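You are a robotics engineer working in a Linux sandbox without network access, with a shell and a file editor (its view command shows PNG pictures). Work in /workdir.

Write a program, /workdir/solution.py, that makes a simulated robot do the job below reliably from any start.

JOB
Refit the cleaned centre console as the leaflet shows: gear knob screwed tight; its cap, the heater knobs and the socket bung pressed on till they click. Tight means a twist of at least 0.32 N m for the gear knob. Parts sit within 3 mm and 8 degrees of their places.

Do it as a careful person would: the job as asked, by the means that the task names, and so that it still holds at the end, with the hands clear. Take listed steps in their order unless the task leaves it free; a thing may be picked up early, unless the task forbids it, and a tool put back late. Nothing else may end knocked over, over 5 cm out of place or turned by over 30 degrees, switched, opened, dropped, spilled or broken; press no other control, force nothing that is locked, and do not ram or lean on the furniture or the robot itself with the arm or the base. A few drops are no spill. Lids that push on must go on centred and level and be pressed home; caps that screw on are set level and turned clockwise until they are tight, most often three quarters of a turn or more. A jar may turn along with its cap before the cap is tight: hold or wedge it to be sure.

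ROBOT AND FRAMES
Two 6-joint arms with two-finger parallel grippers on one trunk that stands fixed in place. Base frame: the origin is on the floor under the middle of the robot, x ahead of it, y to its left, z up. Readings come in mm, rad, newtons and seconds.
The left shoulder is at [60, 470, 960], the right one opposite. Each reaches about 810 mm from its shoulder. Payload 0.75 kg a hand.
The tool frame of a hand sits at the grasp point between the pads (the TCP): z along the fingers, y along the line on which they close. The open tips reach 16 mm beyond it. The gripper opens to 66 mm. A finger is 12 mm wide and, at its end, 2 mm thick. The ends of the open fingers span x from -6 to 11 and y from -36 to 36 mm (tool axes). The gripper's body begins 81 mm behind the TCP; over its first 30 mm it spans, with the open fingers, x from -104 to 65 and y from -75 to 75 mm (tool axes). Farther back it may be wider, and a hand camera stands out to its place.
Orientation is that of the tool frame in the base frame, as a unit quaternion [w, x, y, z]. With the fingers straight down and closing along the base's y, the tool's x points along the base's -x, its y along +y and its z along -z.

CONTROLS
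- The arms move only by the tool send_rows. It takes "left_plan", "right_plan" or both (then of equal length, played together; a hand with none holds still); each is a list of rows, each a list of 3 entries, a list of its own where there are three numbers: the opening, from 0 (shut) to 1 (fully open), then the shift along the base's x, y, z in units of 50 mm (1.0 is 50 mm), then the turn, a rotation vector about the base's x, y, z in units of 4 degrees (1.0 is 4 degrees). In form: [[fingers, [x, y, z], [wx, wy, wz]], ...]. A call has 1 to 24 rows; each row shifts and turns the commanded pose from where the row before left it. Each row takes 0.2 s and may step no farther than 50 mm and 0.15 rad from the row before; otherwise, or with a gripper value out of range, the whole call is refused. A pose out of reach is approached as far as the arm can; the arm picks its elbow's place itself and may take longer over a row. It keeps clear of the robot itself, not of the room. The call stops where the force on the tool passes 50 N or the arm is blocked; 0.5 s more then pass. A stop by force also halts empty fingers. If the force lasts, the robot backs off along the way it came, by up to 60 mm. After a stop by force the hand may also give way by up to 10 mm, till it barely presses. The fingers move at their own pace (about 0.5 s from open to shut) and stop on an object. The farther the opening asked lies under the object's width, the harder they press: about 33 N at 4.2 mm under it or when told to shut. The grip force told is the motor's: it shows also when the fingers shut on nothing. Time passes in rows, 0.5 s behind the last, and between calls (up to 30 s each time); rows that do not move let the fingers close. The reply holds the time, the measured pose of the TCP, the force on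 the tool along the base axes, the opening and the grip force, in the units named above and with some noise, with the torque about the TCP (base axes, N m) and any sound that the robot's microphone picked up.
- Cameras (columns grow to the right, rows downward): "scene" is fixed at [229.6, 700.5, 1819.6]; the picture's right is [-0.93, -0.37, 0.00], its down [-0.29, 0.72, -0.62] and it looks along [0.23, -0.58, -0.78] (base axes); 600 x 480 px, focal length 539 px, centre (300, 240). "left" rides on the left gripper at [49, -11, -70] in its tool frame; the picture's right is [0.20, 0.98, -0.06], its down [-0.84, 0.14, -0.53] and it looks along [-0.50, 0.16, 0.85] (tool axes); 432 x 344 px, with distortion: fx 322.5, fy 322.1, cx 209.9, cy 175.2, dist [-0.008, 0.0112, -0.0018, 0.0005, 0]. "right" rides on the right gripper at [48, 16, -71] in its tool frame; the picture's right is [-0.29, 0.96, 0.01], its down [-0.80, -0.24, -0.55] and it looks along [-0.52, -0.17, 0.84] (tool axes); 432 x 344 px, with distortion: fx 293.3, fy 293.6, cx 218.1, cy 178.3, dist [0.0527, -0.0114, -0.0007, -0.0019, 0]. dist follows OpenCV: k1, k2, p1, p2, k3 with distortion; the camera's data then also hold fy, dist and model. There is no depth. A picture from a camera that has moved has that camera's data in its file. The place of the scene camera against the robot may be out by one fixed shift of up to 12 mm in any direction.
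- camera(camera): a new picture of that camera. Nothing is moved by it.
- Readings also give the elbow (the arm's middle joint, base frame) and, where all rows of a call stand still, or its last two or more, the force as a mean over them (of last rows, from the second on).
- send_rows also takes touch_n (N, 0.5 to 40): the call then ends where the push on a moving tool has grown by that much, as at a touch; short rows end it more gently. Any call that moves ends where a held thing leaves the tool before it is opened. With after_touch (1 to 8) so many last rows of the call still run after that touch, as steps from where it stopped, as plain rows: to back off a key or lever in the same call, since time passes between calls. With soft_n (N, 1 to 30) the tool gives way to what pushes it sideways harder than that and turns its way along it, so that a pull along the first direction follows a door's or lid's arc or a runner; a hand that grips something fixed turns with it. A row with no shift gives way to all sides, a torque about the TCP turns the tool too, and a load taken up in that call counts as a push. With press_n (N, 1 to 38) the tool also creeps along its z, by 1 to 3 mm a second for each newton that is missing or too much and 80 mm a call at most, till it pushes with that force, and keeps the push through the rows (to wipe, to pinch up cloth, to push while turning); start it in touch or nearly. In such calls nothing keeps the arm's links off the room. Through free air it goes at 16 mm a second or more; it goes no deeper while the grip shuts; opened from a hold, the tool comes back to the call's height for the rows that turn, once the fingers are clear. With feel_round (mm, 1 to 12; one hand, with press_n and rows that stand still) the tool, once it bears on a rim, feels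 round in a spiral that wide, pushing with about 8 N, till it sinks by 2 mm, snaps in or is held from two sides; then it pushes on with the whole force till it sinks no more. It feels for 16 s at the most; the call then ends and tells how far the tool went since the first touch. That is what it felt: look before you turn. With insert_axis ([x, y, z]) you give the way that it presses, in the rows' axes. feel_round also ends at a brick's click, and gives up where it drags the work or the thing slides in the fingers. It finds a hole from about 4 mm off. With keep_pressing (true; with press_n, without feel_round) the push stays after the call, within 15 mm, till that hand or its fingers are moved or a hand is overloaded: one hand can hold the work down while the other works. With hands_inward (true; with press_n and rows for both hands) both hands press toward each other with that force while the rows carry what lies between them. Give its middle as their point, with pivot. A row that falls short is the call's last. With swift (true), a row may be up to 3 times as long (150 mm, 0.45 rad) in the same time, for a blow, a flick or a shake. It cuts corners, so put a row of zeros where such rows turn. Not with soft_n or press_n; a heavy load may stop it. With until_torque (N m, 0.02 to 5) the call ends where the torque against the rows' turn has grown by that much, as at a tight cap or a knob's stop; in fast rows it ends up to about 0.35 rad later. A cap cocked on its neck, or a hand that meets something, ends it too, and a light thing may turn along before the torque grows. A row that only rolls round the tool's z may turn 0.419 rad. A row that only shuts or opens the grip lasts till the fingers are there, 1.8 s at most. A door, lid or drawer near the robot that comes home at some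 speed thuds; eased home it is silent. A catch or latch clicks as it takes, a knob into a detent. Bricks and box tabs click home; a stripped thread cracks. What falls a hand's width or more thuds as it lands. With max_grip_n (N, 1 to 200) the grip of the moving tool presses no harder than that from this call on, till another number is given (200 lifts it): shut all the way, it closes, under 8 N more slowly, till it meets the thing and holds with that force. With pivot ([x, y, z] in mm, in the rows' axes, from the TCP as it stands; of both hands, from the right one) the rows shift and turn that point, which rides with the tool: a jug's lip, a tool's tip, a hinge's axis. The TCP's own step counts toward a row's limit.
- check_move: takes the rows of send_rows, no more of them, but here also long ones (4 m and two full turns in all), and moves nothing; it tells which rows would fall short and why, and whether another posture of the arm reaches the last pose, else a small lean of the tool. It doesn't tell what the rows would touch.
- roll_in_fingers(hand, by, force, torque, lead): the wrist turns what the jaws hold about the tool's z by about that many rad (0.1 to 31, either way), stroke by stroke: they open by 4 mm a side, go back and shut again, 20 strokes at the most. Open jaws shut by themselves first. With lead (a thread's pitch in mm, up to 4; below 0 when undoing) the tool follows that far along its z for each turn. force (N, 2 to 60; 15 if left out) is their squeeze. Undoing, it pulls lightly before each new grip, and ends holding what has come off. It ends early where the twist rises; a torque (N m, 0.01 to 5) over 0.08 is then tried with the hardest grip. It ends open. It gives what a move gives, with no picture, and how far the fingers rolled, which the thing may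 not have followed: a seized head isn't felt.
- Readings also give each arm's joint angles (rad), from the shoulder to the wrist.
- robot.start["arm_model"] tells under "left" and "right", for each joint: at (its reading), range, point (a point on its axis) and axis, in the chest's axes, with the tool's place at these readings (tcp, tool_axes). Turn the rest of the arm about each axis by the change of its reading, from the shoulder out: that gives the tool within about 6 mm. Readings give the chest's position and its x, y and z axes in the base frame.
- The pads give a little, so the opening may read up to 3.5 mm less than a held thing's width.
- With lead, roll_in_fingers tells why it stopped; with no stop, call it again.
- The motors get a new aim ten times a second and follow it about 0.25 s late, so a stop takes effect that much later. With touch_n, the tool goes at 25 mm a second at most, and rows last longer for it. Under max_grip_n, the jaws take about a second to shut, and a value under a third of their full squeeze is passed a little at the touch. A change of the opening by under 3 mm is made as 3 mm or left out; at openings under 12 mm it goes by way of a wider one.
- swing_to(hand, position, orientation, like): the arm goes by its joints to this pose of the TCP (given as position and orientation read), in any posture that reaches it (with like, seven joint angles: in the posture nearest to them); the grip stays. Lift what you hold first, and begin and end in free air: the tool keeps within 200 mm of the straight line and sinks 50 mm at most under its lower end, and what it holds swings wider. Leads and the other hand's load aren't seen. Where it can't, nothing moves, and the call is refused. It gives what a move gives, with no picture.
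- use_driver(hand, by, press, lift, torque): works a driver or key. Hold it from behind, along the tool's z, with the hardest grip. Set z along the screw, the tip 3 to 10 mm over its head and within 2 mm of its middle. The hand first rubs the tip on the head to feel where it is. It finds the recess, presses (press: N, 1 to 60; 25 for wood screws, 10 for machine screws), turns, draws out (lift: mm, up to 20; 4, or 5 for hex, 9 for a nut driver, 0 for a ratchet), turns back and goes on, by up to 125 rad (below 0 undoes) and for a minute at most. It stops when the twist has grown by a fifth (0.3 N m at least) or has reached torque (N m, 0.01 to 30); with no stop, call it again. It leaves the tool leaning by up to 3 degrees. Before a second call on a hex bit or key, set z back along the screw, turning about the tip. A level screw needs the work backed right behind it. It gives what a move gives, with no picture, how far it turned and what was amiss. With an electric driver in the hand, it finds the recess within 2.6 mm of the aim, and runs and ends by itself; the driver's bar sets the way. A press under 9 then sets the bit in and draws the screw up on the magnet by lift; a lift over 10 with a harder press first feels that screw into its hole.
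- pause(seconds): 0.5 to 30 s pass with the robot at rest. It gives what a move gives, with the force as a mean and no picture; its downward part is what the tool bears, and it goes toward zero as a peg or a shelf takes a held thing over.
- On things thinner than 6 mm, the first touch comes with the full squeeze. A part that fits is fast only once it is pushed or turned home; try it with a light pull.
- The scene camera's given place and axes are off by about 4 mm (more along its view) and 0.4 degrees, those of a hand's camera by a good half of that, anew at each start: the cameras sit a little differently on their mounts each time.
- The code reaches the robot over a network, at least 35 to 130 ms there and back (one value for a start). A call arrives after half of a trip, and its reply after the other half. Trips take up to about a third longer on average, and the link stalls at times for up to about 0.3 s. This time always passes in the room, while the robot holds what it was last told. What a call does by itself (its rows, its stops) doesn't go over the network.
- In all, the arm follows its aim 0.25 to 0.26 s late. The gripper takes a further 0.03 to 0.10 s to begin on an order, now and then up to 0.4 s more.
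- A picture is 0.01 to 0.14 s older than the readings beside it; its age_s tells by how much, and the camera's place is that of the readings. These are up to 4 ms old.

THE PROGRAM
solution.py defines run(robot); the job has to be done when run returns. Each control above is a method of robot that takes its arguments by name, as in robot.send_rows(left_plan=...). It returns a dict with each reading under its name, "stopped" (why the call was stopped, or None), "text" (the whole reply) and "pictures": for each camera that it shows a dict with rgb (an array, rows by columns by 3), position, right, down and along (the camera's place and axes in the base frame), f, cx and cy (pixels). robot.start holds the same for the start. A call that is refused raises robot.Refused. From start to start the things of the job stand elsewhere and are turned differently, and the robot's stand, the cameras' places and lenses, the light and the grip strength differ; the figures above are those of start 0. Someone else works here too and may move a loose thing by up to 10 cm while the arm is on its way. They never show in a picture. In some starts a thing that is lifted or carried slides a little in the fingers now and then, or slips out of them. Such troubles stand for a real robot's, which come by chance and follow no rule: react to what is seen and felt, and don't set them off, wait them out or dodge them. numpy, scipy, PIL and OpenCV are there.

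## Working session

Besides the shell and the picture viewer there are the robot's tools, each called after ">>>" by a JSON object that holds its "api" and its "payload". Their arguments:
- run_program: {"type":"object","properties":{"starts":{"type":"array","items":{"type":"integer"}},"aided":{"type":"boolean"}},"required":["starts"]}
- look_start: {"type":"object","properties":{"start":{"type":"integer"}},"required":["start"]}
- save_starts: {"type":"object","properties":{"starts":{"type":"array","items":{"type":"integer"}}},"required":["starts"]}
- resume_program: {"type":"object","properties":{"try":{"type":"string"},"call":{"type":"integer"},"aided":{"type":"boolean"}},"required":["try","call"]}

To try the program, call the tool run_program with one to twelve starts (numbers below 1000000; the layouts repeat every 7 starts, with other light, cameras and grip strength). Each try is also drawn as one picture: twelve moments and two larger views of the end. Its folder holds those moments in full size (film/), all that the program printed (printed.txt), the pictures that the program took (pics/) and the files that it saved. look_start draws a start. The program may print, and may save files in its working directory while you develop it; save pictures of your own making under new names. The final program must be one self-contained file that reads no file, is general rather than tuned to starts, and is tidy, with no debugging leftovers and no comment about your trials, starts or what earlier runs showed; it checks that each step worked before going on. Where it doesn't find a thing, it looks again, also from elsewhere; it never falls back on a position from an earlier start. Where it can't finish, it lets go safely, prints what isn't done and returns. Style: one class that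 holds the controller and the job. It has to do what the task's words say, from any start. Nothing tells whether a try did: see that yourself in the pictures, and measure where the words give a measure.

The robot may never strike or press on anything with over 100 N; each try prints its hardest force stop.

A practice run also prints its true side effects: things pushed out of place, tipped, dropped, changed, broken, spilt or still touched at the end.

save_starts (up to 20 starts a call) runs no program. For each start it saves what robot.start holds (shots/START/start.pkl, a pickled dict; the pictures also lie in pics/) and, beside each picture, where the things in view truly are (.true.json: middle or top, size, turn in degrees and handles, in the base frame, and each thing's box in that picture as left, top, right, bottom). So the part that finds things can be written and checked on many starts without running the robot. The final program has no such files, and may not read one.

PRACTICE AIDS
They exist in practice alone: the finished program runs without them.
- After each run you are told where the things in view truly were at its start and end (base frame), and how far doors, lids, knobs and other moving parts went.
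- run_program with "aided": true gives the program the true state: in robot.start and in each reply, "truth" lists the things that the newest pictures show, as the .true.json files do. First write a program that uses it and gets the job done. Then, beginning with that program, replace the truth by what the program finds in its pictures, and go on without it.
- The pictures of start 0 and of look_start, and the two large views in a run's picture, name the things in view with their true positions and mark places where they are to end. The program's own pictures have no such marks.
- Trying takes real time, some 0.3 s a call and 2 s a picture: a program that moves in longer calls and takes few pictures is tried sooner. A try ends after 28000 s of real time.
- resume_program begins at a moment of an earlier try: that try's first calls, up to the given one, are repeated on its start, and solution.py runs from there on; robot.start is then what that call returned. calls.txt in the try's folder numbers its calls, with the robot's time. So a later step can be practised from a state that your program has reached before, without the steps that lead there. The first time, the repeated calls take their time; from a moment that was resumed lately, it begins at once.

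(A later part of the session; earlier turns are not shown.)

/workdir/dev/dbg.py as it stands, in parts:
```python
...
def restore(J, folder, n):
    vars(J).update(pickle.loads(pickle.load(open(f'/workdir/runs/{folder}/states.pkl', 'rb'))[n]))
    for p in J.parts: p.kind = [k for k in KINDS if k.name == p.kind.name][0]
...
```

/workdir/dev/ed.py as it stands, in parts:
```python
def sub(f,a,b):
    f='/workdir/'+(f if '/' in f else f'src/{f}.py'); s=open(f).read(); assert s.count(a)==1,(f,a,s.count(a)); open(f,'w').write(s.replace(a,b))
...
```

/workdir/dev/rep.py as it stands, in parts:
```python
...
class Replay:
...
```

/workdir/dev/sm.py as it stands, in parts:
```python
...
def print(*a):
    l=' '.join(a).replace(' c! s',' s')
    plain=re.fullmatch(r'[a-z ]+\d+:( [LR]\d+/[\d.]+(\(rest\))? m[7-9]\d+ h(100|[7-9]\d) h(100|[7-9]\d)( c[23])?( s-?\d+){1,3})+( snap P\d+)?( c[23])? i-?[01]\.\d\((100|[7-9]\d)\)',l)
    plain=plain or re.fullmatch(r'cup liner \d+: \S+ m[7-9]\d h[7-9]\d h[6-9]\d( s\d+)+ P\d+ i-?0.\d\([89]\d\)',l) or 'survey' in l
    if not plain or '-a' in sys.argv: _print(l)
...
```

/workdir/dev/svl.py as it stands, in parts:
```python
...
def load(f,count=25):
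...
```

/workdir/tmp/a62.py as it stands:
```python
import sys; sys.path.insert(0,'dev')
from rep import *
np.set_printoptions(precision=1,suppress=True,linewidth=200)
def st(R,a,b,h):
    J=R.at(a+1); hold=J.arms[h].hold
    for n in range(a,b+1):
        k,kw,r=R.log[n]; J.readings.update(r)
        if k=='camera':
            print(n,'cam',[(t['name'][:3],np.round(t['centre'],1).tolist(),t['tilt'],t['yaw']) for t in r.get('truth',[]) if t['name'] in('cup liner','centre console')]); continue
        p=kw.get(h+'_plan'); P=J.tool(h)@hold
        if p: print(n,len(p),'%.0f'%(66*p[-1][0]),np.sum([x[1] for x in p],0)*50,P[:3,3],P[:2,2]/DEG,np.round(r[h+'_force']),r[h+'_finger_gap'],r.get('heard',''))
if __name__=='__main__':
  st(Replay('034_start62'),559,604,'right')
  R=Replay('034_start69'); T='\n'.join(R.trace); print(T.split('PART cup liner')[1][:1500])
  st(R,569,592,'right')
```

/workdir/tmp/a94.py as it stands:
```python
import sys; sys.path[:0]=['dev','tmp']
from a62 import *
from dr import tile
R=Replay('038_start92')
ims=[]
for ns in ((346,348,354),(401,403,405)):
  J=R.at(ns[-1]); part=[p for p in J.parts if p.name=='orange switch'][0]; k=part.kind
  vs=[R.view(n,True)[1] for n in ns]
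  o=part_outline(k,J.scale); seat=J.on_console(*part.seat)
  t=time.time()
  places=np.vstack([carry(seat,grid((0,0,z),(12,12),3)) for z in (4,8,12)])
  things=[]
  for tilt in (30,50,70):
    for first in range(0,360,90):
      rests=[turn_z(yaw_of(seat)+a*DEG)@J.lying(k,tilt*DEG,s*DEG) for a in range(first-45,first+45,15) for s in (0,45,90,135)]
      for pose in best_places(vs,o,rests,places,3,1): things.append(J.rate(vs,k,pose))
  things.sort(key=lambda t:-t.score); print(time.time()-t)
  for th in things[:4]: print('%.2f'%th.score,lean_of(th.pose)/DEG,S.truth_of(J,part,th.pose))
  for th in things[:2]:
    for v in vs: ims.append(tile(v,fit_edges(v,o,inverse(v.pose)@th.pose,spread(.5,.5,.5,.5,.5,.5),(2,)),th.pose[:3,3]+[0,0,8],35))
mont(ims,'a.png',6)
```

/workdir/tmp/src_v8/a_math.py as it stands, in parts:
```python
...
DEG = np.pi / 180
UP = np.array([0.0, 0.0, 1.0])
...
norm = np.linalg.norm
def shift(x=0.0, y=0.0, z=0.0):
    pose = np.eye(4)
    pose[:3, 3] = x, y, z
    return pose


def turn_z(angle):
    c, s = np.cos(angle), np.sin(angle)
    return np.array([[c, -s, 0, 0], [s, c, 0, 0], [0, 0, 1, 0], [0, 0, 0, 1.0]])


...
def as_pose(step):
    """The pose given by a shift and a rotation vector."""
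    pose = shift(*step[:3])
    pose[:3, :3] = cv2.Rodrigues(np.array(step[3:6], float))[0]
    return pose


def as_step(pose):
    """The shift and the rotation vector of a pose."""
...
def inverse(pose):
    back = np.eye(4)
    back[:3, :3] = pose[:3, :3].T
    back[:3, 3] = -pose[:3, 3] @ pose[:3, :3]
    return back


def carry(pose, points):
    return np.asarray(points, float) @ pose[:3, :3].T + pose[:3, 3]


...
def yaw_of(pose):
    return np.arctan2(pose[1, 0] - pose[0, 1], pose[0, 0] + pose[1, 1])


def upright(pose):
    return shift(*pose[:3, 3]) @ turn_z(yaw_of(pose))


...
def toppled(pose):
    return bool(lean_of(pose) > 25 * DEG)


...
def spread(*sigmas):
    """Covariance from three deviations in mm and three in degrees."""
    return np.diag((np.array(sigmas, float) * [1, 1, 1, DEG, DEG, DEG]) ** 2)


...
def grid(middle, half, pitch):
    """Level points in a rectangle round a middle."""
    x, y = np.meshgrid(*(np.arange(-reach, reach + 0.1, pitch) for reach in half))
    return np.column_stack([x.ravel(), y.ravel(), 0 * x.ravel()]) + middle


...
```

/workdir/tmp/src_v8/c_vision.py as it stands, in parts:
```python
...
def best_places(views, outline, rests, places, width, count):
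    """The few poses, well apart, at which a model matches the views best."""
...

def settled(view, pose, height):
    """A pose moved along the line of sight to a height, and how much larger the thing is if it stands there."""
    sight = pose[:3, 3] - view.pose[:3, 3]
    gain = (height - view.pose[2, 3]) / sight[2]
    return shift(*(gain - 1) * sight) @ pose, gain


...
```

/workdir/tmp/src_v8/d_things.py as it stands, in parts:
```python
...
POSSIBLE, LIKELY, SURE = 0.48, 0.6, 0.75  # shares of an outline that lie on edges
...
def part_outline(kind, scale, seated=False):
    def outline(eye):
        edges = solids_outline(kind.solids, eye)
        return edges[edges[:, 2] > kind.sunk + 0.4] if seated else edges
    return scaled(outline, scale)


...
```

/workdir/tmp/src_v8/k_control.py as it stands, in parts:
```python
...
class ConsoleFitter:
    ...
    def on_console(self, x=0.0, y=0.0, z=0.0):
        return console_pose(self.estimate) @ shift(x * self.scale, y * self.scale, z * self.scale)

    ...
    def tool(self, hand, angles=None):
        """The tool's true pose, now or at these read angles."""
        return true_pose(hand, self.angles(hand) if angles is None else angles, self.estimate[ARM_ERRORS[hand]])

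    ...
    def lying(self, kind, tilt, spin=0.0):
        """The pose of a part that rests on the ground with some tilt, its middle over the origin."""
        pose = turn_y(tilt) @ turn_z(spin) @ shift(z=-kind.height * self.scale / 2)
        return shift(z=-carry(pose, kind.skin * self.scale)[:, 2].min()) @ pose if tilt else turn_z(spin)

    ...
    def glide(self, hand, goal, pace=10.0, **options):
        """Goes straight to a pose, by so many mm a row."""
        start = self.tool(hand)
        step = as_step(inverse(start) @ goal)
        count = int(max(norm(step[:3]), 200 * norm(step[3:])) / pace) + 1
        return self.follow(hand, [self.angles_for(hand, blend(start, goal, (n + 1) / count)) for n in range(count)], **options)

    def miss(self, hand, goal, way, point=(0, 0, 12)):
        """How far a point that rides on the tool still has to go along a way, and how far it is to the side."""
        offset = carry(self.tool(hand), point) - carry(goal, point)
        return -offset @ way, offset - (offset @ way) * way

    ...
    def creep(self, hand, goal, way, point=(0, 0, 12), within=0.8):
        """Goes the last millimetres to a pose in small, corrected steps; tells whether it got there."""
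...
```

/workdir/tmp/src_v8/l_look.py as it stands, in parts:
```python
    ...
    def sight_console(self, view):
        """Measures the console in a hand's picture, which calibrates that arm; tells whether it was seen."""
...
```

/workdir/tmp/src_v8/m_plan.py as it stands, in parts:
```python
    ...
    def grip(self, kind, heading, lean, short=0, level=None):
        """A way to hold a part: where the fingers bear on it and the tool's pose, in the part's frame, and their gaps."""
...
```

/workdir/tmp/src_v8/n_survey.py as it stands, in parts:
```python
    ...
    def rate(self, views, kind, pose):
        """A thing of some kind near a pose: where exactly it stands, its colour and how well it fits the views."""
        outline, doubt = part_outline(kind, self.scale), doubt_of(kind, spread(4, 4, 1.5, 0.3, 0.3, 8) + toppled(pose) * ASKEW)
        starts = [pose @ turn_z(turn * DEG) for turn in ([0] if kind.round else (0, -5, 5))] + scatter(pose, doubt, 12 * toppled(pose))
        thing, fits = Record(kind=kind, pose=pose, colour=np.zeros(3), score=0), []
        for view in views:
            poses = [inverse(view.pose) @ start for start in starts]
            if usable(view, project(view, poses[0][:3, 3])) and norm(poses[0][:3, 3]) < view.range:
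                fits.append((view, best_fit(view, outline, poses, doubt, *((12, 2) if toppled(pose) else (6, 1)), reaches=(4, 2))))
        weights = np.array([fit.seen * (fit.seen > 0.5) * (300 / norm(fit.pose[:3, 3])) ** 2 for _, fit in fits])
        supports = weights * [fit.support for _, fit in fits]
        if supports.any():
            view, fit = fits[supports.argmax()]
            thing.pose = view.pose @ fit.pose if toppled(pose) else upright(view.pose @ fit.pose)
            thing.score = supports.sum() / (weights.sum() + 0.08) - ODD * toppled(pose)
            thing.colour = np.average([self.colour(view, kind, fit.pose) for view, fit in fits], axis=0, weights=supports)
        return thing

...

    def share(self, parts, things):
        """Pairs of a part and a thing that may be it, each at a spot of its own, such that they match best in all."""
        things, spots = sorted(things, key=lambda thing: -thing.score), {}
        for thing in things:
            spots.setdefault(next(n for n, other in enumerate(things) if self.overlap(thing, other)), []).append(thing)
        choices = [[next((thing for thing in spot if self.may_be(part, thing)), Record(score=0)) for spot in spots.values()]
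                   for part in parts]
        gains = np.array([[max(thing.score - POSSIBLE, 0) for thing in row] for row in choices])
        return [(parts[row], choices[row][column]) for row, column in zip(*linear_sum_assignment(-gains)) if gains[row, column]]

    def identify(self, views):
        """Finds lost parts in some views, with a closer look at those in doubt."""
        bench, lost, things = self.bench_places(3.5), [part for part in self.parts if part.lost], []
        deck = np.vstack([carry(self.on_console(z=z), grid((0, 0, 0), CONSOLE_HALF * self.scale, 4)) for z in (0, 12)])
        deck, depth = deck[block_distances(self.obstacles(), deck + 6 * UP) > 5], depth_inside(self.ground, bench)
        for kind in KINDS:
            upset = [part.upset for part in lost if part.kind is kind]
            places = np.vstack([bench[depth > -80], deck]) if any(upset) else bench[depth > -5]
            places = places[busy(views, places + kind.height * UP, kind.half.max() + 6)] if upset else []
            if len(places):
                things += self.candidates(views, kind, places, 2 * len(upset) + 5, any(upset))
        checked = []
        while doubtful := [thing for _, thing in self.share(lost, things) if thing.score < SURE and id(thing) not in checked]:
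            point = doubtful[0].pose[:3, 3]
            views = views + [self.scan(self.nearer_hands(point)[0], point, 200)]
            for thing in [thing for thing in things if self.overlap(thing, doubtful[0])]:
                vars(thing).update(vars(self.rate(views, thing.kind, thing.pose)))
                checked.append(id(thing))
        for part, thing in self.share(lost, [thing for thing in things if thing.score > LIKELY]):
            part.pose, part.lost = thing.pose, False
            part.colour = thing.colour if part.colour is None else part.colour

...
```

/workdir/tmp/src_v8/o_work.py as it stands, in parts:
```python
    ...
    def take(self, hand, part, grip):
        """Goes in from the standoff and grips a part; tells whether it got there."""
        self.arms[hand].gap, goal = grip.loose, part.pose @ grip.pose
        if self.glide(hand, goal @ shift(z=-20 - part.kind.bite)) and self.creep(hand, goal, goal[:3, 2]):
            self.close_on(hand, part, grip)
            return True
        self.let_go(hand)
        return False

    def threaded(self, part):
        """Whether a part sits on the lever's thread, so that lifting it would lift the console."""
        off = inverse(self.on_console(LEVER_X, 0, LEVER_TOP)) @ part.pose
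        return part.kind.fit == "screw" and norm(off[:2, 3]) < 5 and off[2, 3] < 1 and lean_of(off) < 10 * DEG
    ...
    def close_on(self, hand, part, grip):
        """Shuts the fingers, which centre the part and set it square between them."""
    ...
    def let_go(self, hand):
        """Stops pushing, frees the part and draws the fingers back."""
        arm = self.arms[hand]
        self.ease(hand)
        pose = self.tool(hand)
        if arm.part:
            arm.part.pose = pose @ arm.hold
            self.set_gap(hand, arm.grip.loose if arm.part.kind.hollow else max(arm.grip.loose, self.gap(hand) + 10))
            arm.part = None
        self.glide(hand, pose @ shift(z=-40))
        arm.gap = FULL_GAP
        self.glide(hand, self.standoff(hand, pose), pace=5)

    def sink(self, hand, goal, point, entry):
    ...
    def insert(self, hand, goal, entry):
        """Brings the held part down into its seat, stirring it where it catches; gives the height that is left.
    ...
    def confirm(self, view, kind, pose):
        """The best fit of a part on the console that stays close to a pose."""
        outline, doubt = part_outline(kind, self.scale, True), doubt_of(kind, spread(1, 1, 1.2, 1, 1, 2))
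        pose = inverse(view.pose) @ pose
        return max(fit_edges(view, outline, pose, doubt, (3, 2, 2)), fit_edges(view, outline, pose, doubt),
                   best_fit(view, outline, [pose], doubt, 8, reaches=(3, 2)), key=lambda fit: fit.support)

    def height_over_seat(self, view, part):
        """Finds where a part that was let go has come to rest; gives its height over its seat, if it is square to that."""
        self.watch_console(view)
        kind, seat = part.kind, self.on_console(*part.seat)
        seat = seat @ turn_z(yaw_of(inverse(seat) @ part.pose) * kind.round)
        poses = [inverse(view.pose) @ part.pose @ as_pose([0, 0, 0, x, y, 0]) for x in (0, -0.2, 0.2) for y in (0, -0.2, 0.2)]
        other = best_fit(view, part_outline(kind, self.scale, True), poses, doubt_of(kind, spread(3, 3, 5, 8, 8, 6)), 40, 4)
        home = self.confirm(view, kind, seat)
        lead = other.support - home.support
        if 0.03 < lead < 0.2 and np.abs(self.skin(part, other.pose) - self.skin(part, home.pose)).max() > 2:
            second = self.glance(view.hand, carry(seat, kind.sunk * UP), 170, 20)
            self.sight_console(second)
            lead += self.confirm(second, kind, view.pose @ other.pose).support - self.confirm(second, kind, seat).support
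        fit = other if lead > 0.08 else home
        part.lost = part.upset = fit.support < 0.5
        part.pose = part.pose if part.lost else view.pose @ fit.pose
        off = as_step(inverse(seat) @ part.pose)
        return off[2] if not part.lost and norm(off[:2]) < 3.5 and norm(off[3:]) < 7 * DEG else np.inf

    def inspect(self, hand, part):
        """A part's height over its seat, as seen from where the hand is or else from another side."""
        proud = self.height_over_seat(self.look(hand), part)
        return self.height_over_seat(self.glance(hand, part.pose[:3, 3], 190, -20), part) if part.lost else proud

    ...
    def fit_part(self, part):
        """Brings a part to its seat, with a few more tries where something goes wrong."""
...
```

View /workdir/a.png

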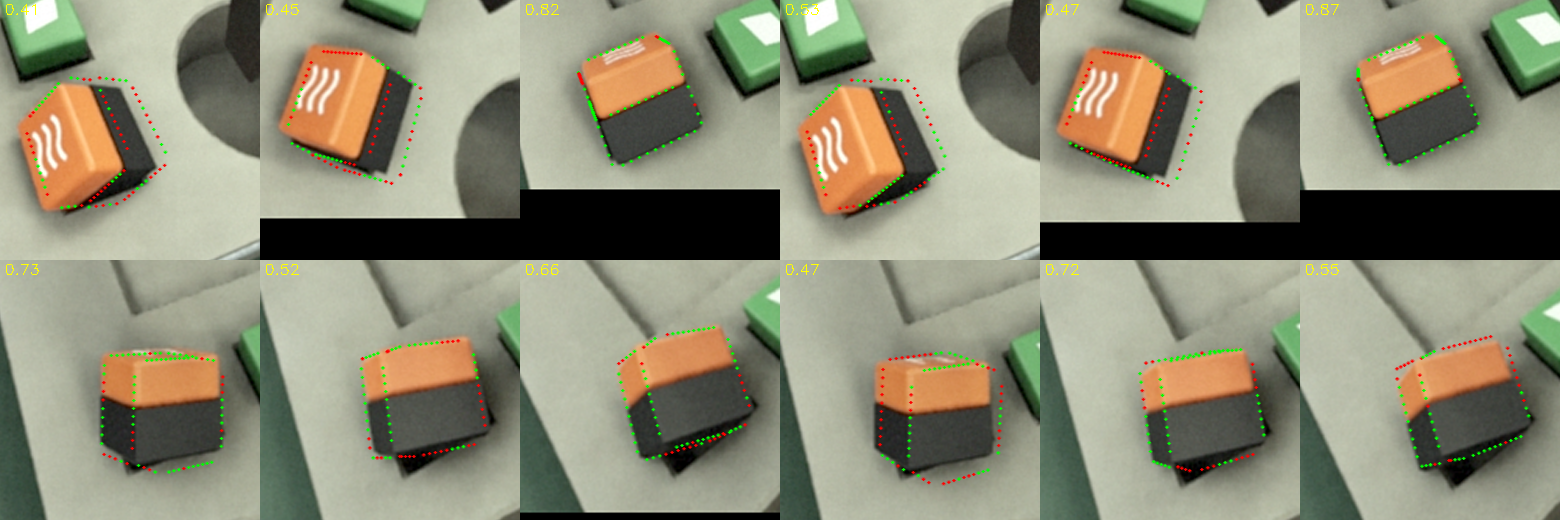

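```bash
cd /workdir && cat > tmp/e1.py <<'E'
import sys; sys.path.insert(0,'dev')
from ed import *
sub('src/o_work.py','''        self.arms[hand].gap, goal = grip.loose, part.pose @ grip.pose
        if self.glide(hand, goal @ shift(z=-20 - part.kind.bite)) and self.creep(hand, goal, goal[:3, 2]):
            self.close_on(hand, part, grip)
            return True
        self.let_go(hand)
        return False
''','''        self.arms[hand].gap, goal = grip.loose, part.pose @ grip.pose
        for back in (20 + part.kind.bite, 12):
            if not (self.glide(hand, goal @ shift(z=-back)) and self.creep(hand, goal, goal[:3, 2])):
                self.let_go(hand)
                return False
            if self.miss(hand, goal, goal[:3, 2])[0] > -1.6:
                break
        self.close_on(hand, part, grip)
        return True
''')
sub('src/o_work.py','"""Goes in from the standoff and grips a part; tells whether it got there."""','"""Goes in from the standoff, once more if it went too deep, and grips a part; tells whether it got there."""')
sub('src/o_work.py','''            arm.part = None
        self.glide(hand, pose @ shift(z=-40))
''','''            arm.part = None
        if abs((inverse(pose) @ self.tool(hand))[1, 3]) > 2.5:
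            self.glide(hand, pose @ shift(z=-2))
        self.glide(hand, pose @ shift(z=-40))
''')
sub('src/o_work.py','"""Stops pushing, frees the part and draws the fingers back."""','"""Stops pushing, frees the part and draws the fingers back, first off its side if the hand sprang that way."""')
sub('src/o_work.py','''        part.lost = part.upset = fit.support < 0.5
        part.pose = part.pose if part.lost else view.pose @ fit.pose
        off = as_step(inverse(seat) @ part.pose)
        return off[2] if not part.lost and norm(off[:2]) < 3.5 and norm(off[3:]) < 7 * DEG else np.inf
''','''        off = as_step(inverse(seat) @ view.pose @ fit.pose)
        square = norm(off[:2]) < 3.5 and norm(off[3:]) < 7 * DEG
        part.lost = part.upset = fit.support < (0.5 if square else SURE)
        part.pose = part.pose if part.lost else view.pose @ fit.pose
        return off[2] if square and not part.lost else np.inf
''')
sub('src/n_survey.py','''    def share(self, parts, things):''','''    def cocked(self, views, part):
        """The likeliest things among the ways in which a part may sit askew in its seat."""
        kind, seat = part.kind, self.on_console(*part.seat)
        places = np.vstack([carry(seat, grid(share * kind.entry * UP, (12, 12), 3)) for share in (0.3, 0.6, 0.9)])
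        for tilt, first in itertools.product((30, 50, 70), range(-45, 315, 90)):
            rests = [turn_z(yaw_of(seat) + turn * DEG) @ self.lying(kind, tilt * DEG, spin * DEG)
                     for turn in range(first, first + 90, 15) for spin in range(0, 1 if kind.round else 180, 45)]
            yield self.rate(views, kind, *best_places(views, part_outline(kind, self.scale), rests, places, 3, 1))

    def share(self, parts, things):''')
sub('src/n_survey.py','''        checked = []
''','''        for part in lost:
            if part.upset and norm((part.pose - self.on_console(*part.seat))[:2, 3]) < 25:
                things += self.cocked(views, part)
        checked = []
''')
sub('src/n_survey.py','''            thing.pose = view.pose @ fit.pose if toppled(pose) else upright(view.pose @ fit.pose)
''','''            thing.pose = merged(view.pose @ fit.pose, fits) if toppled(pose) else upright(view.pose @ fit.pose)
''')
sub('src/c_vision.py','''def settled(view, pose, height):''','''def merged(pose, fits):
    """A pose made better by the pairs of a view and a good fit that agree with it."""
    info, pull = np.linalg.inv(spread(20, 20, 20, 20, 20, 20)), np.zeros(6)
    for view, fit in fits:
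        step = as_step(inverse(pose) @ view.pose @ fit.pose)
        if fit.support > LIKELY and norm(step[:3]) < 10 and norm(step[3:]) < 15 * DEG:
            weight = np.linalg.solve(np.eye(6) + fit.info @ spread(1, 1, 1, 1, 1, 1), fit.info)
            info, pull = info + weight, pull + weight @ step
    return pose @ as_pose(np.linalg.solve(info, pull))


def settled(view, pose, height):''')
E
cat dev/ed.py; python tmp/e1.py; cat > tmp/m92.py <<'E'
def main(J, robot):
    restore(J, '038_start92', 345); J.readings.update(robot.start)
    part = [p for p in J.parts if p.name == 'orange switch'][0]
    J.inspect('right', part); J.fit_part(part)
E
python dev/build.py dev/dbg.py tmp/m92.py; python tmp/a94.py; grep -n -E '^34[3-7]' runs/038_start92/calls.txt | cut -c1-100; python -c "
import pickle; print([k for k in pickle.load(open('runs/038_start92/states.pkl','rb')) if 300<k<360])"
```

```text
def sub(f,a,b):
    f='/workdir/'+(f if '/' in f else f'src/{f}.py'); s=open(f).read(); assert s.count(a)==1,(f,a,s.count(a)); open(f,'w').write(s.replace(a,b))
def cut(f,a,b,new):
    """replace from the start of a up to the start of b"""
    f='/workdir/'+(f if '/' in f else f'src/{f}.py'); s=open(f).read(); assert s.count(a)==1,(f,a,s.count(a)); i=s.index(a); j=s.index(b,i+1) if b else len(s); open(f,'w').write(s[:i]+new+s[j:])
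2.768944501876831
0.83 49.68353040267486 TRUE-est [ 0.8 -0.2 -2.1] tilt 49
0.83 50.42444305225356 TRUE-est [ 0.6 -0.3 -1.9] tilt 49
0.70 30.37434024471138 TRUE-est [ 2.2 -0.4 -6. ] tilt 49
0.68 44.447832934889064 TRUE-est [ 1.2 -0.8 -3.1] tilt 49
2.762209892272949
0.64 51.761034819372696 TRUE-est [-1.1  1.6 -2.4] tilt 60
0.64 55.65812376206922 TRUE-est [-1.7  3.7 -5.4] tilt 60
0.62 49.719035981168226 TRUE-est [-1.1  1.3 -3.5] tilt 60
0.59 60.90494081387867 TRUE-est [-1.5  1.6 -3.5] tilt 60
343:343 482.1 s send_rows
344:344 483.6 s send_rows
345:345 484.7 s send_rows
346:346 484.8 s camera
347:347 487.7 s send_rows
[310, 311, 314, 327, 330, 345, 352, 354]
```

>>> {"api": "resume_program", "payload": {"try": "038_start92", "call": 345, "aided": true}}

```text
start 92: the program ran to its end; ended at 633 s after 145 calls; force stops 0; side effects: none; picture: runs/039_start92/film.png
truly, at the start (base frame, mm): centre console middle [504.0, -127.0, 789.0], turned -76.0 degrees; red switch middle [351.0, 226.0, 743.0], turned -100.0 degrees; blue switch middle [277.0, 12.0, 743.0], turned -88.0 degrees; yellow switch middle [360.0, 342.0, 743.0], turned -91.0 degrees; orange switch middle [253.0, 59.0, 743.0], turned -126.0 degrees; green switch middle [316.0, 84.0, 743.0], turned -124.0 degrees; white switch middle [307.0, 281.0, 743.0], turned -97.0 degrees; cup liner middle [373.0, -375.0, 754.0], turned -84.0 degrees; cup liner middle [423.0, -473.0, 754.0], turned -51.0 degrees; coin holder middle [608.0, -531.0, 744.0], turned -64.0 degrees; gear gaiter middle [548.0, -406.0, 757.0], turned -70.0 degrees; gaiter collar middle [599.0, 325.0, 735.0], turned -51.0 degrees; gear knob middle [723.0, -258.0, 753.0], turned -103.0 degrees; knob cap middle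 [722.0, -393.0, 738.0], turned -93.0 degrees; heater knob middle [429.0, 133.0, 740.0], turned -87.0 degrees; heater knob middle [446.0, 207.0, 740.0], turned -114.0 degrees
truly, at the end (base frame, mm): centre console middle [505.0, -131.0, 789.0], turned -77.0 degrees; red switch middle [440.0, -33.0, 774.0], turned -77.0 degrees; blue switch middle [480.0, -23.0, 774.0], turned -77.0 degrees; yellow switch middle [521.0, -14.0, 774.0], turned -77.0 degrees; orange switch middle [473.0, -179.0, 784.0], turned -95.0 degrees; green switch middle [515.0, -171.0, 774.0], turned -77.0 degrees; white switch middle [555.0, -161.0, 774.0], turned -77.0 degrees; cup liner middle [373.0, -375.0, 754.0], turned -84.0 degrees; cup liner middle [423.0, -473.0, 754.0], turned -51.0 degrees; coin holder middle [608.0, -531.0, 744.0], turned -64.0 degrees; gear gaiter middle [548.0, -406.0, 757.0], turned -70.0 degrees; gaiter collar middle [599.0, 325.0, 735.0], turned -51.0 degrees; gear knob middle [723.0, -258.0, 753.0], turned -103.0 degrees; heater knob middle [429.0, 133.0, 740.0], turned -87.0 degrees; heater knob middle [446.0, 207.0, 740.0], turned -114.0 degrees; socket bung middle [510.0, 122.0, 745.0], turned -72.0 degrees
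real 125s
```

```bash
cd /workdir; cut -c1-220 runs/039_start92/trace.txt
```

```text
    console 1 True [-2.8 -0.5  0.1] sup 0.92 n 243 SLID
    console 5 True [-0.1  0.   0. ] sup 0.89 n 351 
    console 9 True [-0. -0.  0.] sup 0.80 n 259 
    inspect 9 inf [-5.8  0.4  3.6] lean 1 0.95 0.95 0.52 0.54 0.75 0.54 seen 1.00 TRUE-est [ 1.  -5.6  1. ] tilt 49
PART orange switch 9 clock 496.4
  route 9 right lean 0 cost 1.2 entry 13.7 [ 480.2 -170.4  760.7] 0.1s
    measure 11 True [-0.1 -3.   0.6  0.   0.   0.1] 0.51 0.63 0.71 0.58 0.64 0.61 seen 1.00 TRUE-est [ 3.9 -5.   0.4] tilt 49
    creep 23 True 11 -1.3 [-0.5 -0.2 -0. ]
    hold 26 True [-1.7  0.5 -1.1  0.2  1.9  0.2] 0.46 0.56 0.57 0.58 0.40 0.42 seen 0.74 gap 24.9/20.6 TRUE-est [ 5.8 -2.5  3.4] tilt 23
    hold 29 True [ 3.9  0.3  5.  -0.1 -0.9  7.4] 0.56 0.53 0.54 0.52 0.53 0.39 seen 0.85 gap 24.9/20.6 TRUE-est [ 1.9 -3.8 -2.1] tilt 22
    console 29 True [ 0.4 -0.   0. ] sup 0.89 n 145 
    creep 33 True 3 0.4 [0.1 0.3 0. ]
    sink 35 2 left 16.5 [0.1 0.4] [-1. -1. 14.]
    sink 36 0 left 12.8 [-0.9  0.8] [ 0. -1. 11.]
    insert 39 left 12.4
    hold 41 True [  0.2  -0.2  -2.6  -1.7 -13.8  -0.2] 0.35 0.48 0.31 0.43 0.58 0.71 seen 0.63 gap 24.6/20.6 TRUE-est [-1.1 -3.2  0.2] tilt 21
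    console 41 True [ 0.2  0.3 -0.2] sup 0.87 n 131 
    creep 48 True 6 -0.5 [-0.  -0.2  0. ]
    sink 52 4 left 12.2 [1.5 1.4] [-10.  -6.  10.]
    sink 57 2 left 9.9 [1.6 5.7] [ 0.  4. 11.]
    insert 57 left 9.9
    hold 59 True [-4.2  1.  -2.4 -0.2 -2.  -1.2] 0.67 0.69 0.81 seen 0.64 gap 24.2/20.6 TRUE-est [ 3.7 -2.7  3.5] tilt 24
    creep 64 True 4 -0.3 [-0.5 -0.1  0. ]
    sink 68 4 left 10.8 [-0.1  0.7] [-14.  -8.  11.]
    insert 70 left 10.3
    press 82 dz -3.3 [ 0.  1. 41.]
    console 92 True [ 0.   0.2 -0. ] sup 0.87 n 262 
    console 96 True [-0.1  0.2  0. ] sup 0.86 n 355 
    inspect 96 inf [-5.2  1.6 12.3] lean 4 0.83 0.68 0.54 0.63 0.72 0.52 seen 1.00 TRUE-est [ 0.7 -2.7 -2.6] tilt 23
  route 96 right lean 0 cost 0.9 entry 13.7 [ 479.5 -170.   761. ] 0.0s
    measure 98 True [-0.1 -0.5 -0.  -0.  -0.  -2.6] 0.57 0.53 0.56 0.52 0.49 0.56 seen 1.00 TRUE-est [ 1.3 -2.6 -2.6] tilt 23
    creep 105 True 6 -0.2 [-0.5 -0.1  0. ]
    hold 108 True [-3.9 -0.2 -3.6 -0.1  3.6  1.1] 0.37 0.36 0.51 0.51 0.41 0.45 seen 0.64 gap 23.2/20.6 TRUE-est [ 5.4 -0.5  1.5] tilt 24
    hold 111 True [-3.5  0.8 -3.3  0.8  2.5  0.2] 0.40 0.69 0.49 seen 0.73 gap 23.2/20.6 TRUE-est [ 8.9 -0.2  4.2] tilt 18
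    console 111 True [ 0. -0. -0.] sup 0.92 n 137 
    creep 118 True 6 2.3 [-0.2 -0.2  0. ]
    sink 123 5 left 10.8 [2.  1.1] [-1. -1. 13.]
    insert 125 left 9.7
    hold 127 True [ -2.1   1.3 -20.9   0.3  -3.6  -1. ] 0.55 0.32 0.51 0.35 0.57 0.74 seen 0.72 gap 23.0/20.6 TRUE-est [10.5 -1.3 26.8] tilt 16
    console 127 True [ 0.1 -0.   0. ] sup 0.91 n 128 
    creep 130 True 2 1.0 [-0.1  0.1  0. ]
    sink 137 7 left -3.1 [0.2 0.1] [1. 1. 2.]
    insert 137 left -3.1
    console 141 True [-0.  0.  0.] sup 0.92 n 254 
    console 145 True [-0.   0.1  0. ] sup 0.90 n 353 
    inspect 145 -2.1 [-1.3 -0.7 -2.1] lean 6 0.43 0.36 0.35 0.45 0.48 0.36 seen 1.00 TRUE-est [ 0.4 -0.9 11.7] tilt 61
```

```bash
cd /workdir && cat > tmp/a95.py <<'E'
import sys; sys.path[:0]=['dev','tmp']
from a62 import *
import re,os,collections
from multiprocessing import Pool
def go(f):
    R=Replay(f); out=[]; name=None; 
    for l in R.trace:
        if l.startswith('PART'): name=l.split(' clock')[0][5:].rsplit(' ',1)[0]
        if l.strip().startswith('inspect'):
            n=int(l.split()[1]); k=max(k for k in R.states if k<n)
            if R.log[k+1][0]!='camera': continue
            J,v=R.view(k+1); part=[p for p in J.parts if not p.fitted][0]
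            if not J.sight_console(v): continue
            seat=J.on_console(*part.seat); seat=seat@turn_z(yaw_of(inverse(seat)@part.pose)*part.kind.round)
            h=J.confirm(v,part.kind,seat)
            out.append((part.kind.name,h.support,h.seen,f,n,l.split()[2],l.split('TRUE-est')[-1][-26:]))
    return out
fs=sorted(f for f in os.listdir('runs') if f[:3] in('035','036','038'))
with Pool(8) as P: res=sum(P.map(go,fs),[])
A=collections.defaultdict(list)
for e in res: A[e[0]].append(e)
for k,v in A.items():
    v.sort(key=lambda e:e[1]); print(k,len(v),np.percentile([100*e[1] for e in v],[0,2,10,50]))
    for e in v[:3]: print('     %.2f %.2f'%e[1:3],*e[3:])
E
python tmp/a95.py; grep -h 'inspect [0-9]* inf' runs/03[1-8]*/trace.txt | cut -c1-160
```

```text
switch 181 [ 0.   0.   0.  66.3]
     0.00 0.00 035_start61 188 0.2  [-0.6  0.   0.1] tilt 0
     0.00 0.00 035_start62 193 0.3  [-0.3  0.1 -0.4] tilt 0
     0.00 0.00 035_start69 174 0.1  [-0.4 -0.1 -0.2] tilt 0
socket bung 38 [0. 0. 0. 0.]
     0.00 0.00 035_start61 401 0.1  [-0.8 -0.3  0.2] tilt 0
     0.00 0.00 035_start62 425 0.6  [ 1.2 -1.1 -0.6] tilt 0
     0.00 0.00 035_start69 384 0.7  [-1.8 -0.3 -0.8] tilt 0
heater knob 80 [0.  0.  0.  7.4]
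     0.00 0.00 035_start61 553 -0.0  [-0.8 -0.4  0.6] tilt 0
     0.00 0.00 035_start62 523 -0.3  [-1.8 -1.1  1. ] tilt 0
     0.00 0.00 035_start69 471 -0.1  [ 1.2 -1.1  0.8] tilt 0
cup liner 71 [0. 0. 0. 0.]
     0.00 0.00 035_start61 623 -0.3  [-0.8  0.3  1. ] tilt 0
     0.00 0.00 035_start62 560 -0.1  [-1.7 -0.5  0.8] tilt 0
     0.00 0.00 035_start62 614 1.6  [-0.2  0.5 -0.1] tilt 3
coin holder 35 [ 5.4  9.5 14.5 23.3]
     0.05 0.73 038_start90 636 0.4  [0.2 0.5 0.1] tilt 1
     0.11 0.07 038_start94 770 0.7  [-0.6  0.2  1.4] tilt 3
     0.13 0.77 035_start76 656 -0.2  [-1.6  0.7  0.7] tilt 0
gaiter 32 [0. 0. 0. 0.]
     0.00 0.00 035_start61 775 0.3  [1.1 0.8 0.2] tilt 0
     0.00 0.00 035_start62 705 0.8  [ 1.6  0.4 -0.8] tilt 0
     0.00 0.00 035_start70 654 0.7  [-1.8  0.9  0.1] tilt 0
collar 35 [19.5 20.5 26.7 36.3]
     0.19 1.00 036_start85 716 0.1  [-0.7 -0.1 -1.1] tilt 0
     0.21 1.00 038_start90 701 -0.1  [-0.6  1.   0.5] tilt 0
     0.24 1.00 038_start91 743 -0.5  [0.7 0.5 1.3] tilt 0
gear knob 34 [ 8.1 12.2 16.8 31.6]
     0.08 1.00 035_start61 848 0.3  [ 0.2  0.4 -0.2] tilt 0
     0.14 1.00 038_start101 904 0.0  [-0.3  0.3  0.3] tilt 0
     0.16 1.00 035_start82 773 0.6  [ 0.3  0.4 -0.5] tilt 0
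knob cap 67 [19.5 26.1 34.  82.9]
     0.19 1.00 036_start89 1082 0.4  [-0.1  0.7 -0.7] tilt 0
     0.25 1.00 035_start62 1142 0.1  [-0.8  0.8  0.3] tilt 0
     0.29 1.00 036_start78 1049 0.3  [ 1.1 -0.9 -1.3] tilt 0
    inspect 723 inf [0. 0. 0.] lean 0 0.00 0.00 0.00 0.00 seen 0.00 TRUE-est [ 185.  -200.2 -112.2] tilt 74
    inspect 545 inf [ 6.1 -0.8 19.7] lean 11 0.29 0.22 0.16 0.18 0.17 0.13 seen 1.00 
    inspect 2126 inf [ 1.9 -5.3  9.3] lean 25 0.16 0.17 0.20 0.22 0.14 0.20 seen 1.00 TRUE-est [ 29.7 -39.7 -60.7] tilt 104
    inspect 2341 inf [ 1.4  6.3 14.5] lean 2 0.43 0.43 0.48 0.00 0.00 0.00 seen 0.44 TRUE-est [  66.7   11.7 -107.1] tilt 180
    inspect 2381 inf [  3.8  -1.5 -24.4] lean 2 0.63 0.64 0.21 0.21 0.26 0.27 seen 1.00 TRUE-est [1.8 2.4 0.8] tilt 180
    inspect 2409 inf [  2.5  -5.8 -22.1] lean 4 0.72 0.55 0.19 0.19 0.20 0.19 seen 1.00 TRUE-est [ 3.6  1.7 -1.5] tilt 180
    inspect 2438 inf [  3.2  -3.6 -24.4] lean 3 0.83 0.73 0.22 0.26 0.16 0.22 seen 1.00 TRUE-est [1.6 1.7 0.8] tilt 180
    inspect 2468 inf [  3.2  -5.5 -20.8] lean 4 0.70 0.71 0.25 0.27 0.25 0.21 seen 1.00 TRUE-est [ 3.3  1.4 -2.7] tilt 180
    inspect 2589 inf [-2.5 -8.4 -4.8] lean 15 0.46 0.37 0.22 0.24 0.22 0.19 seen 1.00 TRUE-est [-37.9 -13.2 -86.5] tilt 175
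    inspect 2634 inf [-5.7 -7.  -6. ] lean 10 0.35 0.33 0.28 0.28 0.26 0.30 seen 1.00 TRUE-est [-40.3 -28.6 -85.5] tilt 174
    inspect 724 inf [10.1 -4.1  9.7] lean 18 0.19 0.26 0.06 0.11 0.12 0.07 seen 1.00 TRUE-est [ -5.6 -22.1  -1.5] tilt 139
    inspect 1087 inf [ 9.  -0.9  5.2] lean 7 0.73 0.62 0.16 0.17 0.13 0.12 seen 0.13 TRUE-est [ 27.5  70.  -43. ] tilt 138
    inspect 480 inf [-5.2  4.   7.3] lean 9 0.74 0.76 0.17 0.18 0.16 0.13 seen 1.00 TRUE-est [ 0.4  2.6 -0.5] tilt 39
    inspect 1293 inf [11.5 -9.2  9.6] lean 11 0.23 0.38 0.22 0.24 0.22 0.25 seen 1.00 TRUE-est [ 10.   12.3 -61.2] tilt 0
    inspect 1895 inf [ -2.5 -11.6 -25.8] lean 7 0.26 0.38 0.20 0.20 0.24 0.18 seen 1.00 TRUE-est [-197.8 -236.8 -845.1] tilt 90
    inspect 496 inf [0. 0. 0.] lean 0 0.00 0.00 0.01 0.01 0.01 0.01 seen 0.65 
    inspect 1254 inf [-10.7   8.3  13.7] lean 15 0.28 0.24 0.33 0.31 0.25 0.24 seen 1.00 TRUE-est [ -7.2 -12.3 -60. ] tilt 9
    inspect 840 inf [-2.8  6.2 21.2] lean 6 0.28 0.37 0.17 0.17 0.17 0.18 seen 1.00 TRUE-est [-10.2  -4.8  11.7] tilt 24
    inspect 1170 inf [ 1.6 -7.4 26.1] lean 10 0.42 0.49 0.18 0.26 0.27 0.23 seen 0.81 TRUE-est [ 0.5 -0.1 -0.7] tilt 10
    inspect 1361 inf [0. 0. 0.] lean 0 0.00 0.00 0.00 0.00 seen 0.00 TRUE-est [ 96.4  50.2 -92.2] tilt 0
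    inspect 1958 inf [-6.4  2.2 15.1] lean 24 0.24 0.23 0.18 0.20 0.18 0.19 seen 1.00 TRUE-est [ 118.6  -77.6 -118.2] tilt 74
    inspect 2194 inf [  3.3  -1.5 -21.6] lean 11 0.56 0.68 0.36 0.36 0.47 0.46 seen 1.00 TRUE-est [ 2.1  1.4 -2.4] tilt 10
    inspect 2224 inf [  2.2  -3.2 -21.5] lean 11 0.69 0.90 0.20 0.21 0.22 0.26 seen 1.00 TRUE-est [ 1.   0.7 -2.5] tilt 10
    inspect 2256 inf [ -2.1  -6.8 -26.5] lean 5 0.25 0.26 0.20 0.20 0.18 0.22 seen 1.00 TRUE-est [ 194.    22.4 -114.7] tilt 180
    inspect 1151 inf [-3.8 -0.1  9.6] lean 13 0.50 0.60 0.41 0.44 0.43 0.39 seen 1.00 TRUE-est [ 5.5  4.6 -2.5] tilt 25
    inspect 604 inf [0. 0. 0.] lean 0 0.00 0.00 0.00 0.00 seen 0.00 TRUE-est [ 0.2 -0.5  2.5] tilt 3
    inspect 757 inf [ 0.7 -0.5  0.7] lean 1 0.73 0.68 0.36 0.65 0.68 0.38 seen 1.00 TRUE-est [ 0.7  0.4 -0.9] tilt 0
    inspect 653 inf [-14.1  34.1   3.8] lean 1 0.04 0.04 0.06 0.06 0.06 0.07 seen 0.97 TRUE-est [-33.7  -2.6  30.7] tilt 9
    inspect 350 inf [-4.1  2.4  3.6] lean 7 0.68 0.67 0.44 0.44 0.66 0.39 seen 1.00 TRUE-est [-2.2 -5.6  1.1] tilt 49
```

```bash
cd /workdir && sed -i "s/J,v=R.view(k+1); part=/J=R.at(k); J.robot.camera=lambda camera: R.log[k+1][2]; v=J.look(R.log[k+1][1]['camera']); part=/" tmp/a95.py && python tmp/a95.py
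```

```text
switch 216 [63.8 84.8 90.4 97.1]
     0.64 1.00 038_start92 350 inf  [-2.2 -5.6  1.1] tilt 49
     0.82 1.00 035_start69 111 0.2  [-0.3 -0.7 -0.1] tilt 0
     0.83 1.00 035_start76 147 0.7  [-0.3 -0.6 -0.8] tilt 0
socket bung 38 [90.2 92.2 93.6 95.6]
     0.90 1.00 038_start101 596 0.1  0.90 0.90 0.70 seen 1.00 
     0.93 1.00 038_start95 488 2.3  0.28 0.93 0.25 seen 1.00 
     0.93 1.00 035_start61 459 1.8  0.30 0.93 0.32 seen 1.00 
heater knob 80 [85.9 89.1 90.5 93.9]
     0.86 1.00 035_start61 623 -0.3  [-0.8  0.3  1. ] tilt 0
     0.89 1.00 038_start101 633 0.2  [-1.  -0.4  0.7] tilt 0
     0.89 1.00 035_start61 598 0.5  [0.1 0.  1.2] tilt 0
cup liner 69 [29.1 83.9 88.1 92.9]
     0.29 0.68 036_start90 653 inf [-33.7  -2.6  30.7] tilt 9
     0.83 1.00 038_start91 628 0.4  [-0.  -0.7  0.2] tilt 0
     0.85 1.00 036_start84 621 -0.6  [1.2 0.9 1.3] tilt 0
coin holder 34 [80.6 85.1 93.2 96.1]
     0.81 0.82 035_start69 686 0.6  [-3.  -0.6 -0.1] tilt 0
     0.87 0.66 038_start94 810 -0.6  [-1.3  1.3  1.1] tilt 0
     0.90 0.70 036_start79 661 0.9  [ 0.1  0.1 -1.2] tilt 0
gaiter 34 [77.1 77.6 79.1 83.7]
     0.77 0.76 038_start102 786 -0.2  [ 0.8 -0.7  0.2] tilt 0
     0.78 0.67 036_start77 763 -0.1  [1.1 0.8 0.9] tilt 0
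     0.78 0.55 036_start81 762 0.0  [ 0.8 -0.5 -0.1] tilt 0
collar 35 [63.6 64.  66.8 71.5]
     0.64 1.00 035_start61 848 0.3  [ 0.2  0.4 -0.2] tilt 0
     0.64 1.00 036_start84 782 0.4  [0.2 0.2 0.1] tilt 0
     0.65 1.00 035_start62 791 0.2  [-0.3 -0.1  0.6] tilt 0
gear knob 34 [73.4 73.4 75.8 83.6]
     0.73 1.00 038_start93 1156 -0.1  [-0.4 -0.  -0. ] tilt 0
     0.73 1.00 036_start86 1111 0.3  [-0.2  0.  -0.4] tilt 0
     0.75 1.00 035_start73 1291 0.1  [-0.6  0.   0.5] tilt 0
knob cap 35 [82.  82.6 88.3 93.1]
     0.82 1.00 036_start86 1178 0.5  [0.1 0.  0.4] tilt 0
     0.83 1.00 038_start90 1114 0.9  [ 0.6  0.7 -0.1] tilt 0
     0.87 1.00 038_start103 1174 0.8  [-0.6 -0.   0. ] tilt 0
```

```bash
cd /workdir && cat > tmp/e2.py <<'E'
import sys; sys.path.insert(0,'dev')
from ed import *
sub('src/o_work.py','''        square = norm(off[:2]) < 3.5 and norm(off[3:]) < 7 * DEG
        part.lost = part.upset = fit.support < (0.5 if square else SURE)
''','''        square = norm(off[:2]) < 3.5 and off[2] > -2 and norm(off[3:]) < 7 * DEG
        part.lost = part.upset = fit.support < (0.82 if not square else 0.68 if kind.sunk else 0.5)
''')
E
python tmp/e2.py; python dev/build.py dev/dbg.py tmp/m92.py
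```

```text
(no output)
```

>>> {"api": "resume_program", "payload": {"try": "038_start92", "call": 345, "aided": true}}

```text
start 92: the program ran to its end; ended at 645 s after 151 calls; force stops 0; side effects: none; picture: runs/040_start92/film.png
truly, at the start (base frame, mm): centre console middle [504.0, -127.0, 789.0], turned -76.0 degrees; red switch middle [351.0, 226.0, 743.0], turned -100.0 degrees; blue switch middle [277.0, 12.0, 743.0], turned -88.0 degrees; yellow switch middle [360.0, 342.0, 743.0], turned -91.0 degrees; orange switch middle [253.0, 59.0, 743.0], turned -126.0 degrees; green switch middle [316.0, 84.0, 743.0], turned -124.0 degrees; white switch middle [307.0, 281.0, 743.0], turned -97.0 degrees; cup liner middle [373.0, -375.0, 754.0], turned -84.0 degrees; cup liner middle [423.0, -473.0, 754.0], turned -51.0 degrees; coin holder middle [608.0, -531.0, 744.0], turned -64.0 degrees; gear gaiter middle [548.0, -406.0, 757.0], turned -70.0 degrees; gaiter collar middle [599.0, 325.0, 735.0], turned -51.0 degrees; gear knob middle [723.0, -258.0, 753.0], turned -103.0 degrees; knob cap middle [722.0, -393.0, 738.0], turned -93.0 degrees; heater knob middle [429.0, 133.0, 740.0], turned -87.0 degrees; heater knob middle [446.0, 207.0, 740.0], turned -114.0 degrees
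truly, at the end (base frame, mm): centre console middle [506.0, -131.0, 789.0], turned -77.0 degrees; red switch middle [440.0, -33.0, 774.0], turned -77.0 degrees; blue switch middle [481.0, -23.0, 774.0], turned -77.0 degrees; yellow switch middle [521.0, -14.0, 774.0], turned -77.0 degrees; orange switch middle [476.0, -181.0, 774.0], turned 104.0 degrees; green switch middle [516.0, -171.0, 774.0], turned -77.0 degrees; white switch middle [556.0, -161.0, 774.0], turned -77.0 degrees; cup liner middle [373.0, -375.0, 754.0], turned -84.0 degrees; cup liner middle [423.0, -473.0, 754.0], turned -51.0 degrees; coin holder middle [608.0, -531.0, 744.0], turned -64.0 degrees; gear gaiter middle [548.0, -406.0, 757.0], turned -70.0 degrees; gaiter collar middle [599.0, 325.0, 735.0], turned -51.0 degrees; gear knob middle [723.0, -258.0, 753.0], turned -103.0 degrees; heater knob middle [429.0, 133.0, 740.0], turned -87.0 degrees; heater knob middle [446.0, 207.0, 740.0], turned -114.0 degrees; socket bung middle [510.0, 122.0, 745.0], turned -72.0 degrees
real 123s
```

```bash
cd /workdir; cut -c1-220 runs/040_start92/trace.txt
```

```text
    console 1 True [-2.8 -0.5  0.1] sup 0.92 n 245 SLID
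    console 5 True [-0.1  0.   0. ] sup 0.89 n 348 
    console 9 True [-0.  -0.1  0. ] sup 0.80 n 258 
    inspect 9 inf [-5.6  0.5  4.5] lean 2 0.96 0.93 0.54 0.73 0.53 0.73 seen 1.00 TRUE-est [ 0.8 -5.6  0.1] tilt 49
PART orange switch 9 clock 496.4
  route 9 right lean 0 cost 1.1 entry 13.7 [ 480.3 -170.3  760.7] 0.0s
    measure 11 True [-0.1  0.2  0.2  0.  -0.  -0.3] 0.64 0.52 0.50 0.56 0.60 0.60 seen 1.00 TRUE-est [ 0.6 -5.8 -0.1] tilt 49
    creep 18 True 6 0.4 [ 0.2 -0.4  0. ]
    hold 21 True [ -0.8   0.    0.5   0.9 -11.2   7.4] 0.38 0.51 0.46 0.31 0.44 0.46 seen 0.77 gap 24.8/20.6 TRUE-est [-0.7 -2.7  1.5] tilt 24
    hold 24 True [-3.9  1.2 -3.5  0.2 -1.6  0. ] 0.62 0.84 0.63 seen 0.69 gap 24.6/20.6 TRUE-est [ 3.8 -2.8  5.1] tilt 26
    console 24 True [ 0.1  0.  -0. ] sup 0.93 n 139 
    creep 28 True 3 -0.8 [-0.3 -0.4  0. ]
    sink 33 5 left 8.6 [-0.2 -0.3] [-1. -0. 12.]
    insert 35 left 7.3
    hold 37 True [-0.2 -0.   0.   0.   0.2  0.2] 0.70 0.79 0.64 seen 0.69 gap 24.6/20.6 TRUE-est [ 3.3 -2.8  4.7] tilt 27
    creep 45 True 7 2.1 [-0.1 -0.2  0. ]
    sink 51 6 left 8.2 [-0.6  0.8] [-3. -1. 10.]
    insert 53 left 7.7
    hold 55 True [ -1.9   0.6 -15.4   0.2   0.7  -0.3] 0.70 0.54 0.57 0.49 0.52 0.49 seen 0.56 gap 24.6/20.6 TRUE-est [ 5.4 -2.1 20.2] tilt 27
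    creep 61 False 5 3.4 [-0.2  0.   0. ]
    sink 63 2 left 18.6 [1.6 1.2] [ 0. -0.  3.]
    sink 69 5 left -2.0 [1.3 0.8] [2. 1. 5.]
    insert 69 left -2.0
    console 73 True [0. 0. 0.] sup 0.92 n 262 
    console 77 True [ 0. -0.  0.] sup 0.79 n 245 
    console 81 True [0.  0.1 0. ] sup 0.79 n 352 
    inspect 81 inf [-0.4  1.5 -2. ] lean 1 0.49 0.36 0.38 0.36 0.53 0.52 seen 1.00 TRUE-est [-1.4  1.7 12.6] tilt 68
  SEARCH 81 [ 481.6 -169.4  758.8]
    cand 1 switch 6240 0.79@[ 478 -179  783]/73 0.79@[ 478 -179  783]/73 0.72@[ 563 -143  797]/91
  found 83 [ 478.9 -179.7  781.9] tilt 71 TRUE-est [ 0.5 -0.2 -1.8] tilt 68
  route 83 right lean 54 cost 3.1 entry 0.0 [ 310.  -180.   730.4] 0.6s
    measure 85 True [ 0.4  0.3  0.1  0.3 -1.3 -0.4] 0.78 0.66 0.67 0.69 0.77 0.55 seen 1.00 TRUE-est [ 0.7 -0.4 -1.7] tilt 68
    creep 92 True 6 -0.7 [-0.6 -0.4  0.1]
    hold 95 True [ 0.6  0.5 -1.1  0.5 -1.6 -1.1] 0.48 0.77 0.68 seen 0.59 gap 25.2/24.5 TRUE-est [1.2 0.  0. ] tilt 68
    hold 99 True [ 0.   0.   0.3  0.  -0.1 -0. ] 0.68 0.68 0.72 seen 0.61 gap 25.2/24.5 TRUE-est [ 1.2 -2.5 -0.3] tilt 2
    creep 102 True 2 -1.0 [-0.5 -0.3  0. ]
    sink 104 2 left -0.5 [-0.8 -1.5] [-2.  1. 12.]
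    insert 104 left -0.5
  route 113 right lean 0 cost 1.0 entry 13.7 [ 480.2 -170.2  760.8] 0.0s
    measure 116 True [ 2.8  0.5 -0.3  0.  -0.   0.7] 0.57 0.66 0.60 0.34 0.55 0.57 seen 1.00 TRUE-est [-0.4 -1.8 -0.7] tilt 0
    creep 122 True 5 0.6 [ 0.3 -0.4  0. ]
    hold 125 True [-0.1  0.  -0.3  0.   0.   0.1] 0.99 0.99 0.99 seen 0.59 gap 20.4/20.6 TRUE-est [ 0.3 -2.4  0.1] tilt 0
    hold 128 True [ 0.   0.  -0.1  0.   0.   0. ] 0.75 0.84 0.80 seen 0.59 gap 20.4/20.6 TRUE-est [ 0.4  0.1 -0.7] tilt 1
    console 128 True [-0.  0.  0.] sup 0.88 n 122 
    creep 135 True 6 2.7 [-0.2  0.1  0. ]
    sink 140 5 left 12.0 [1.1 0.5] [-1. -0. 12.]
    sink 145 4 left 0.3 [ 0.8 -0. ] [ 0.  1. 15.]
    insert 145 left 0.3
    console 151 True [ 0. -0.  0.] sup 0.93 n 251 
    inspect 151 -0.2 [-0.   0.5 -0.2] lean 0 0.97 0.97 0.96 0.95 0.96 0.74 seen 1.00 TRUE-est [ 0.4 -0.8 -0.2] tilt 0
```

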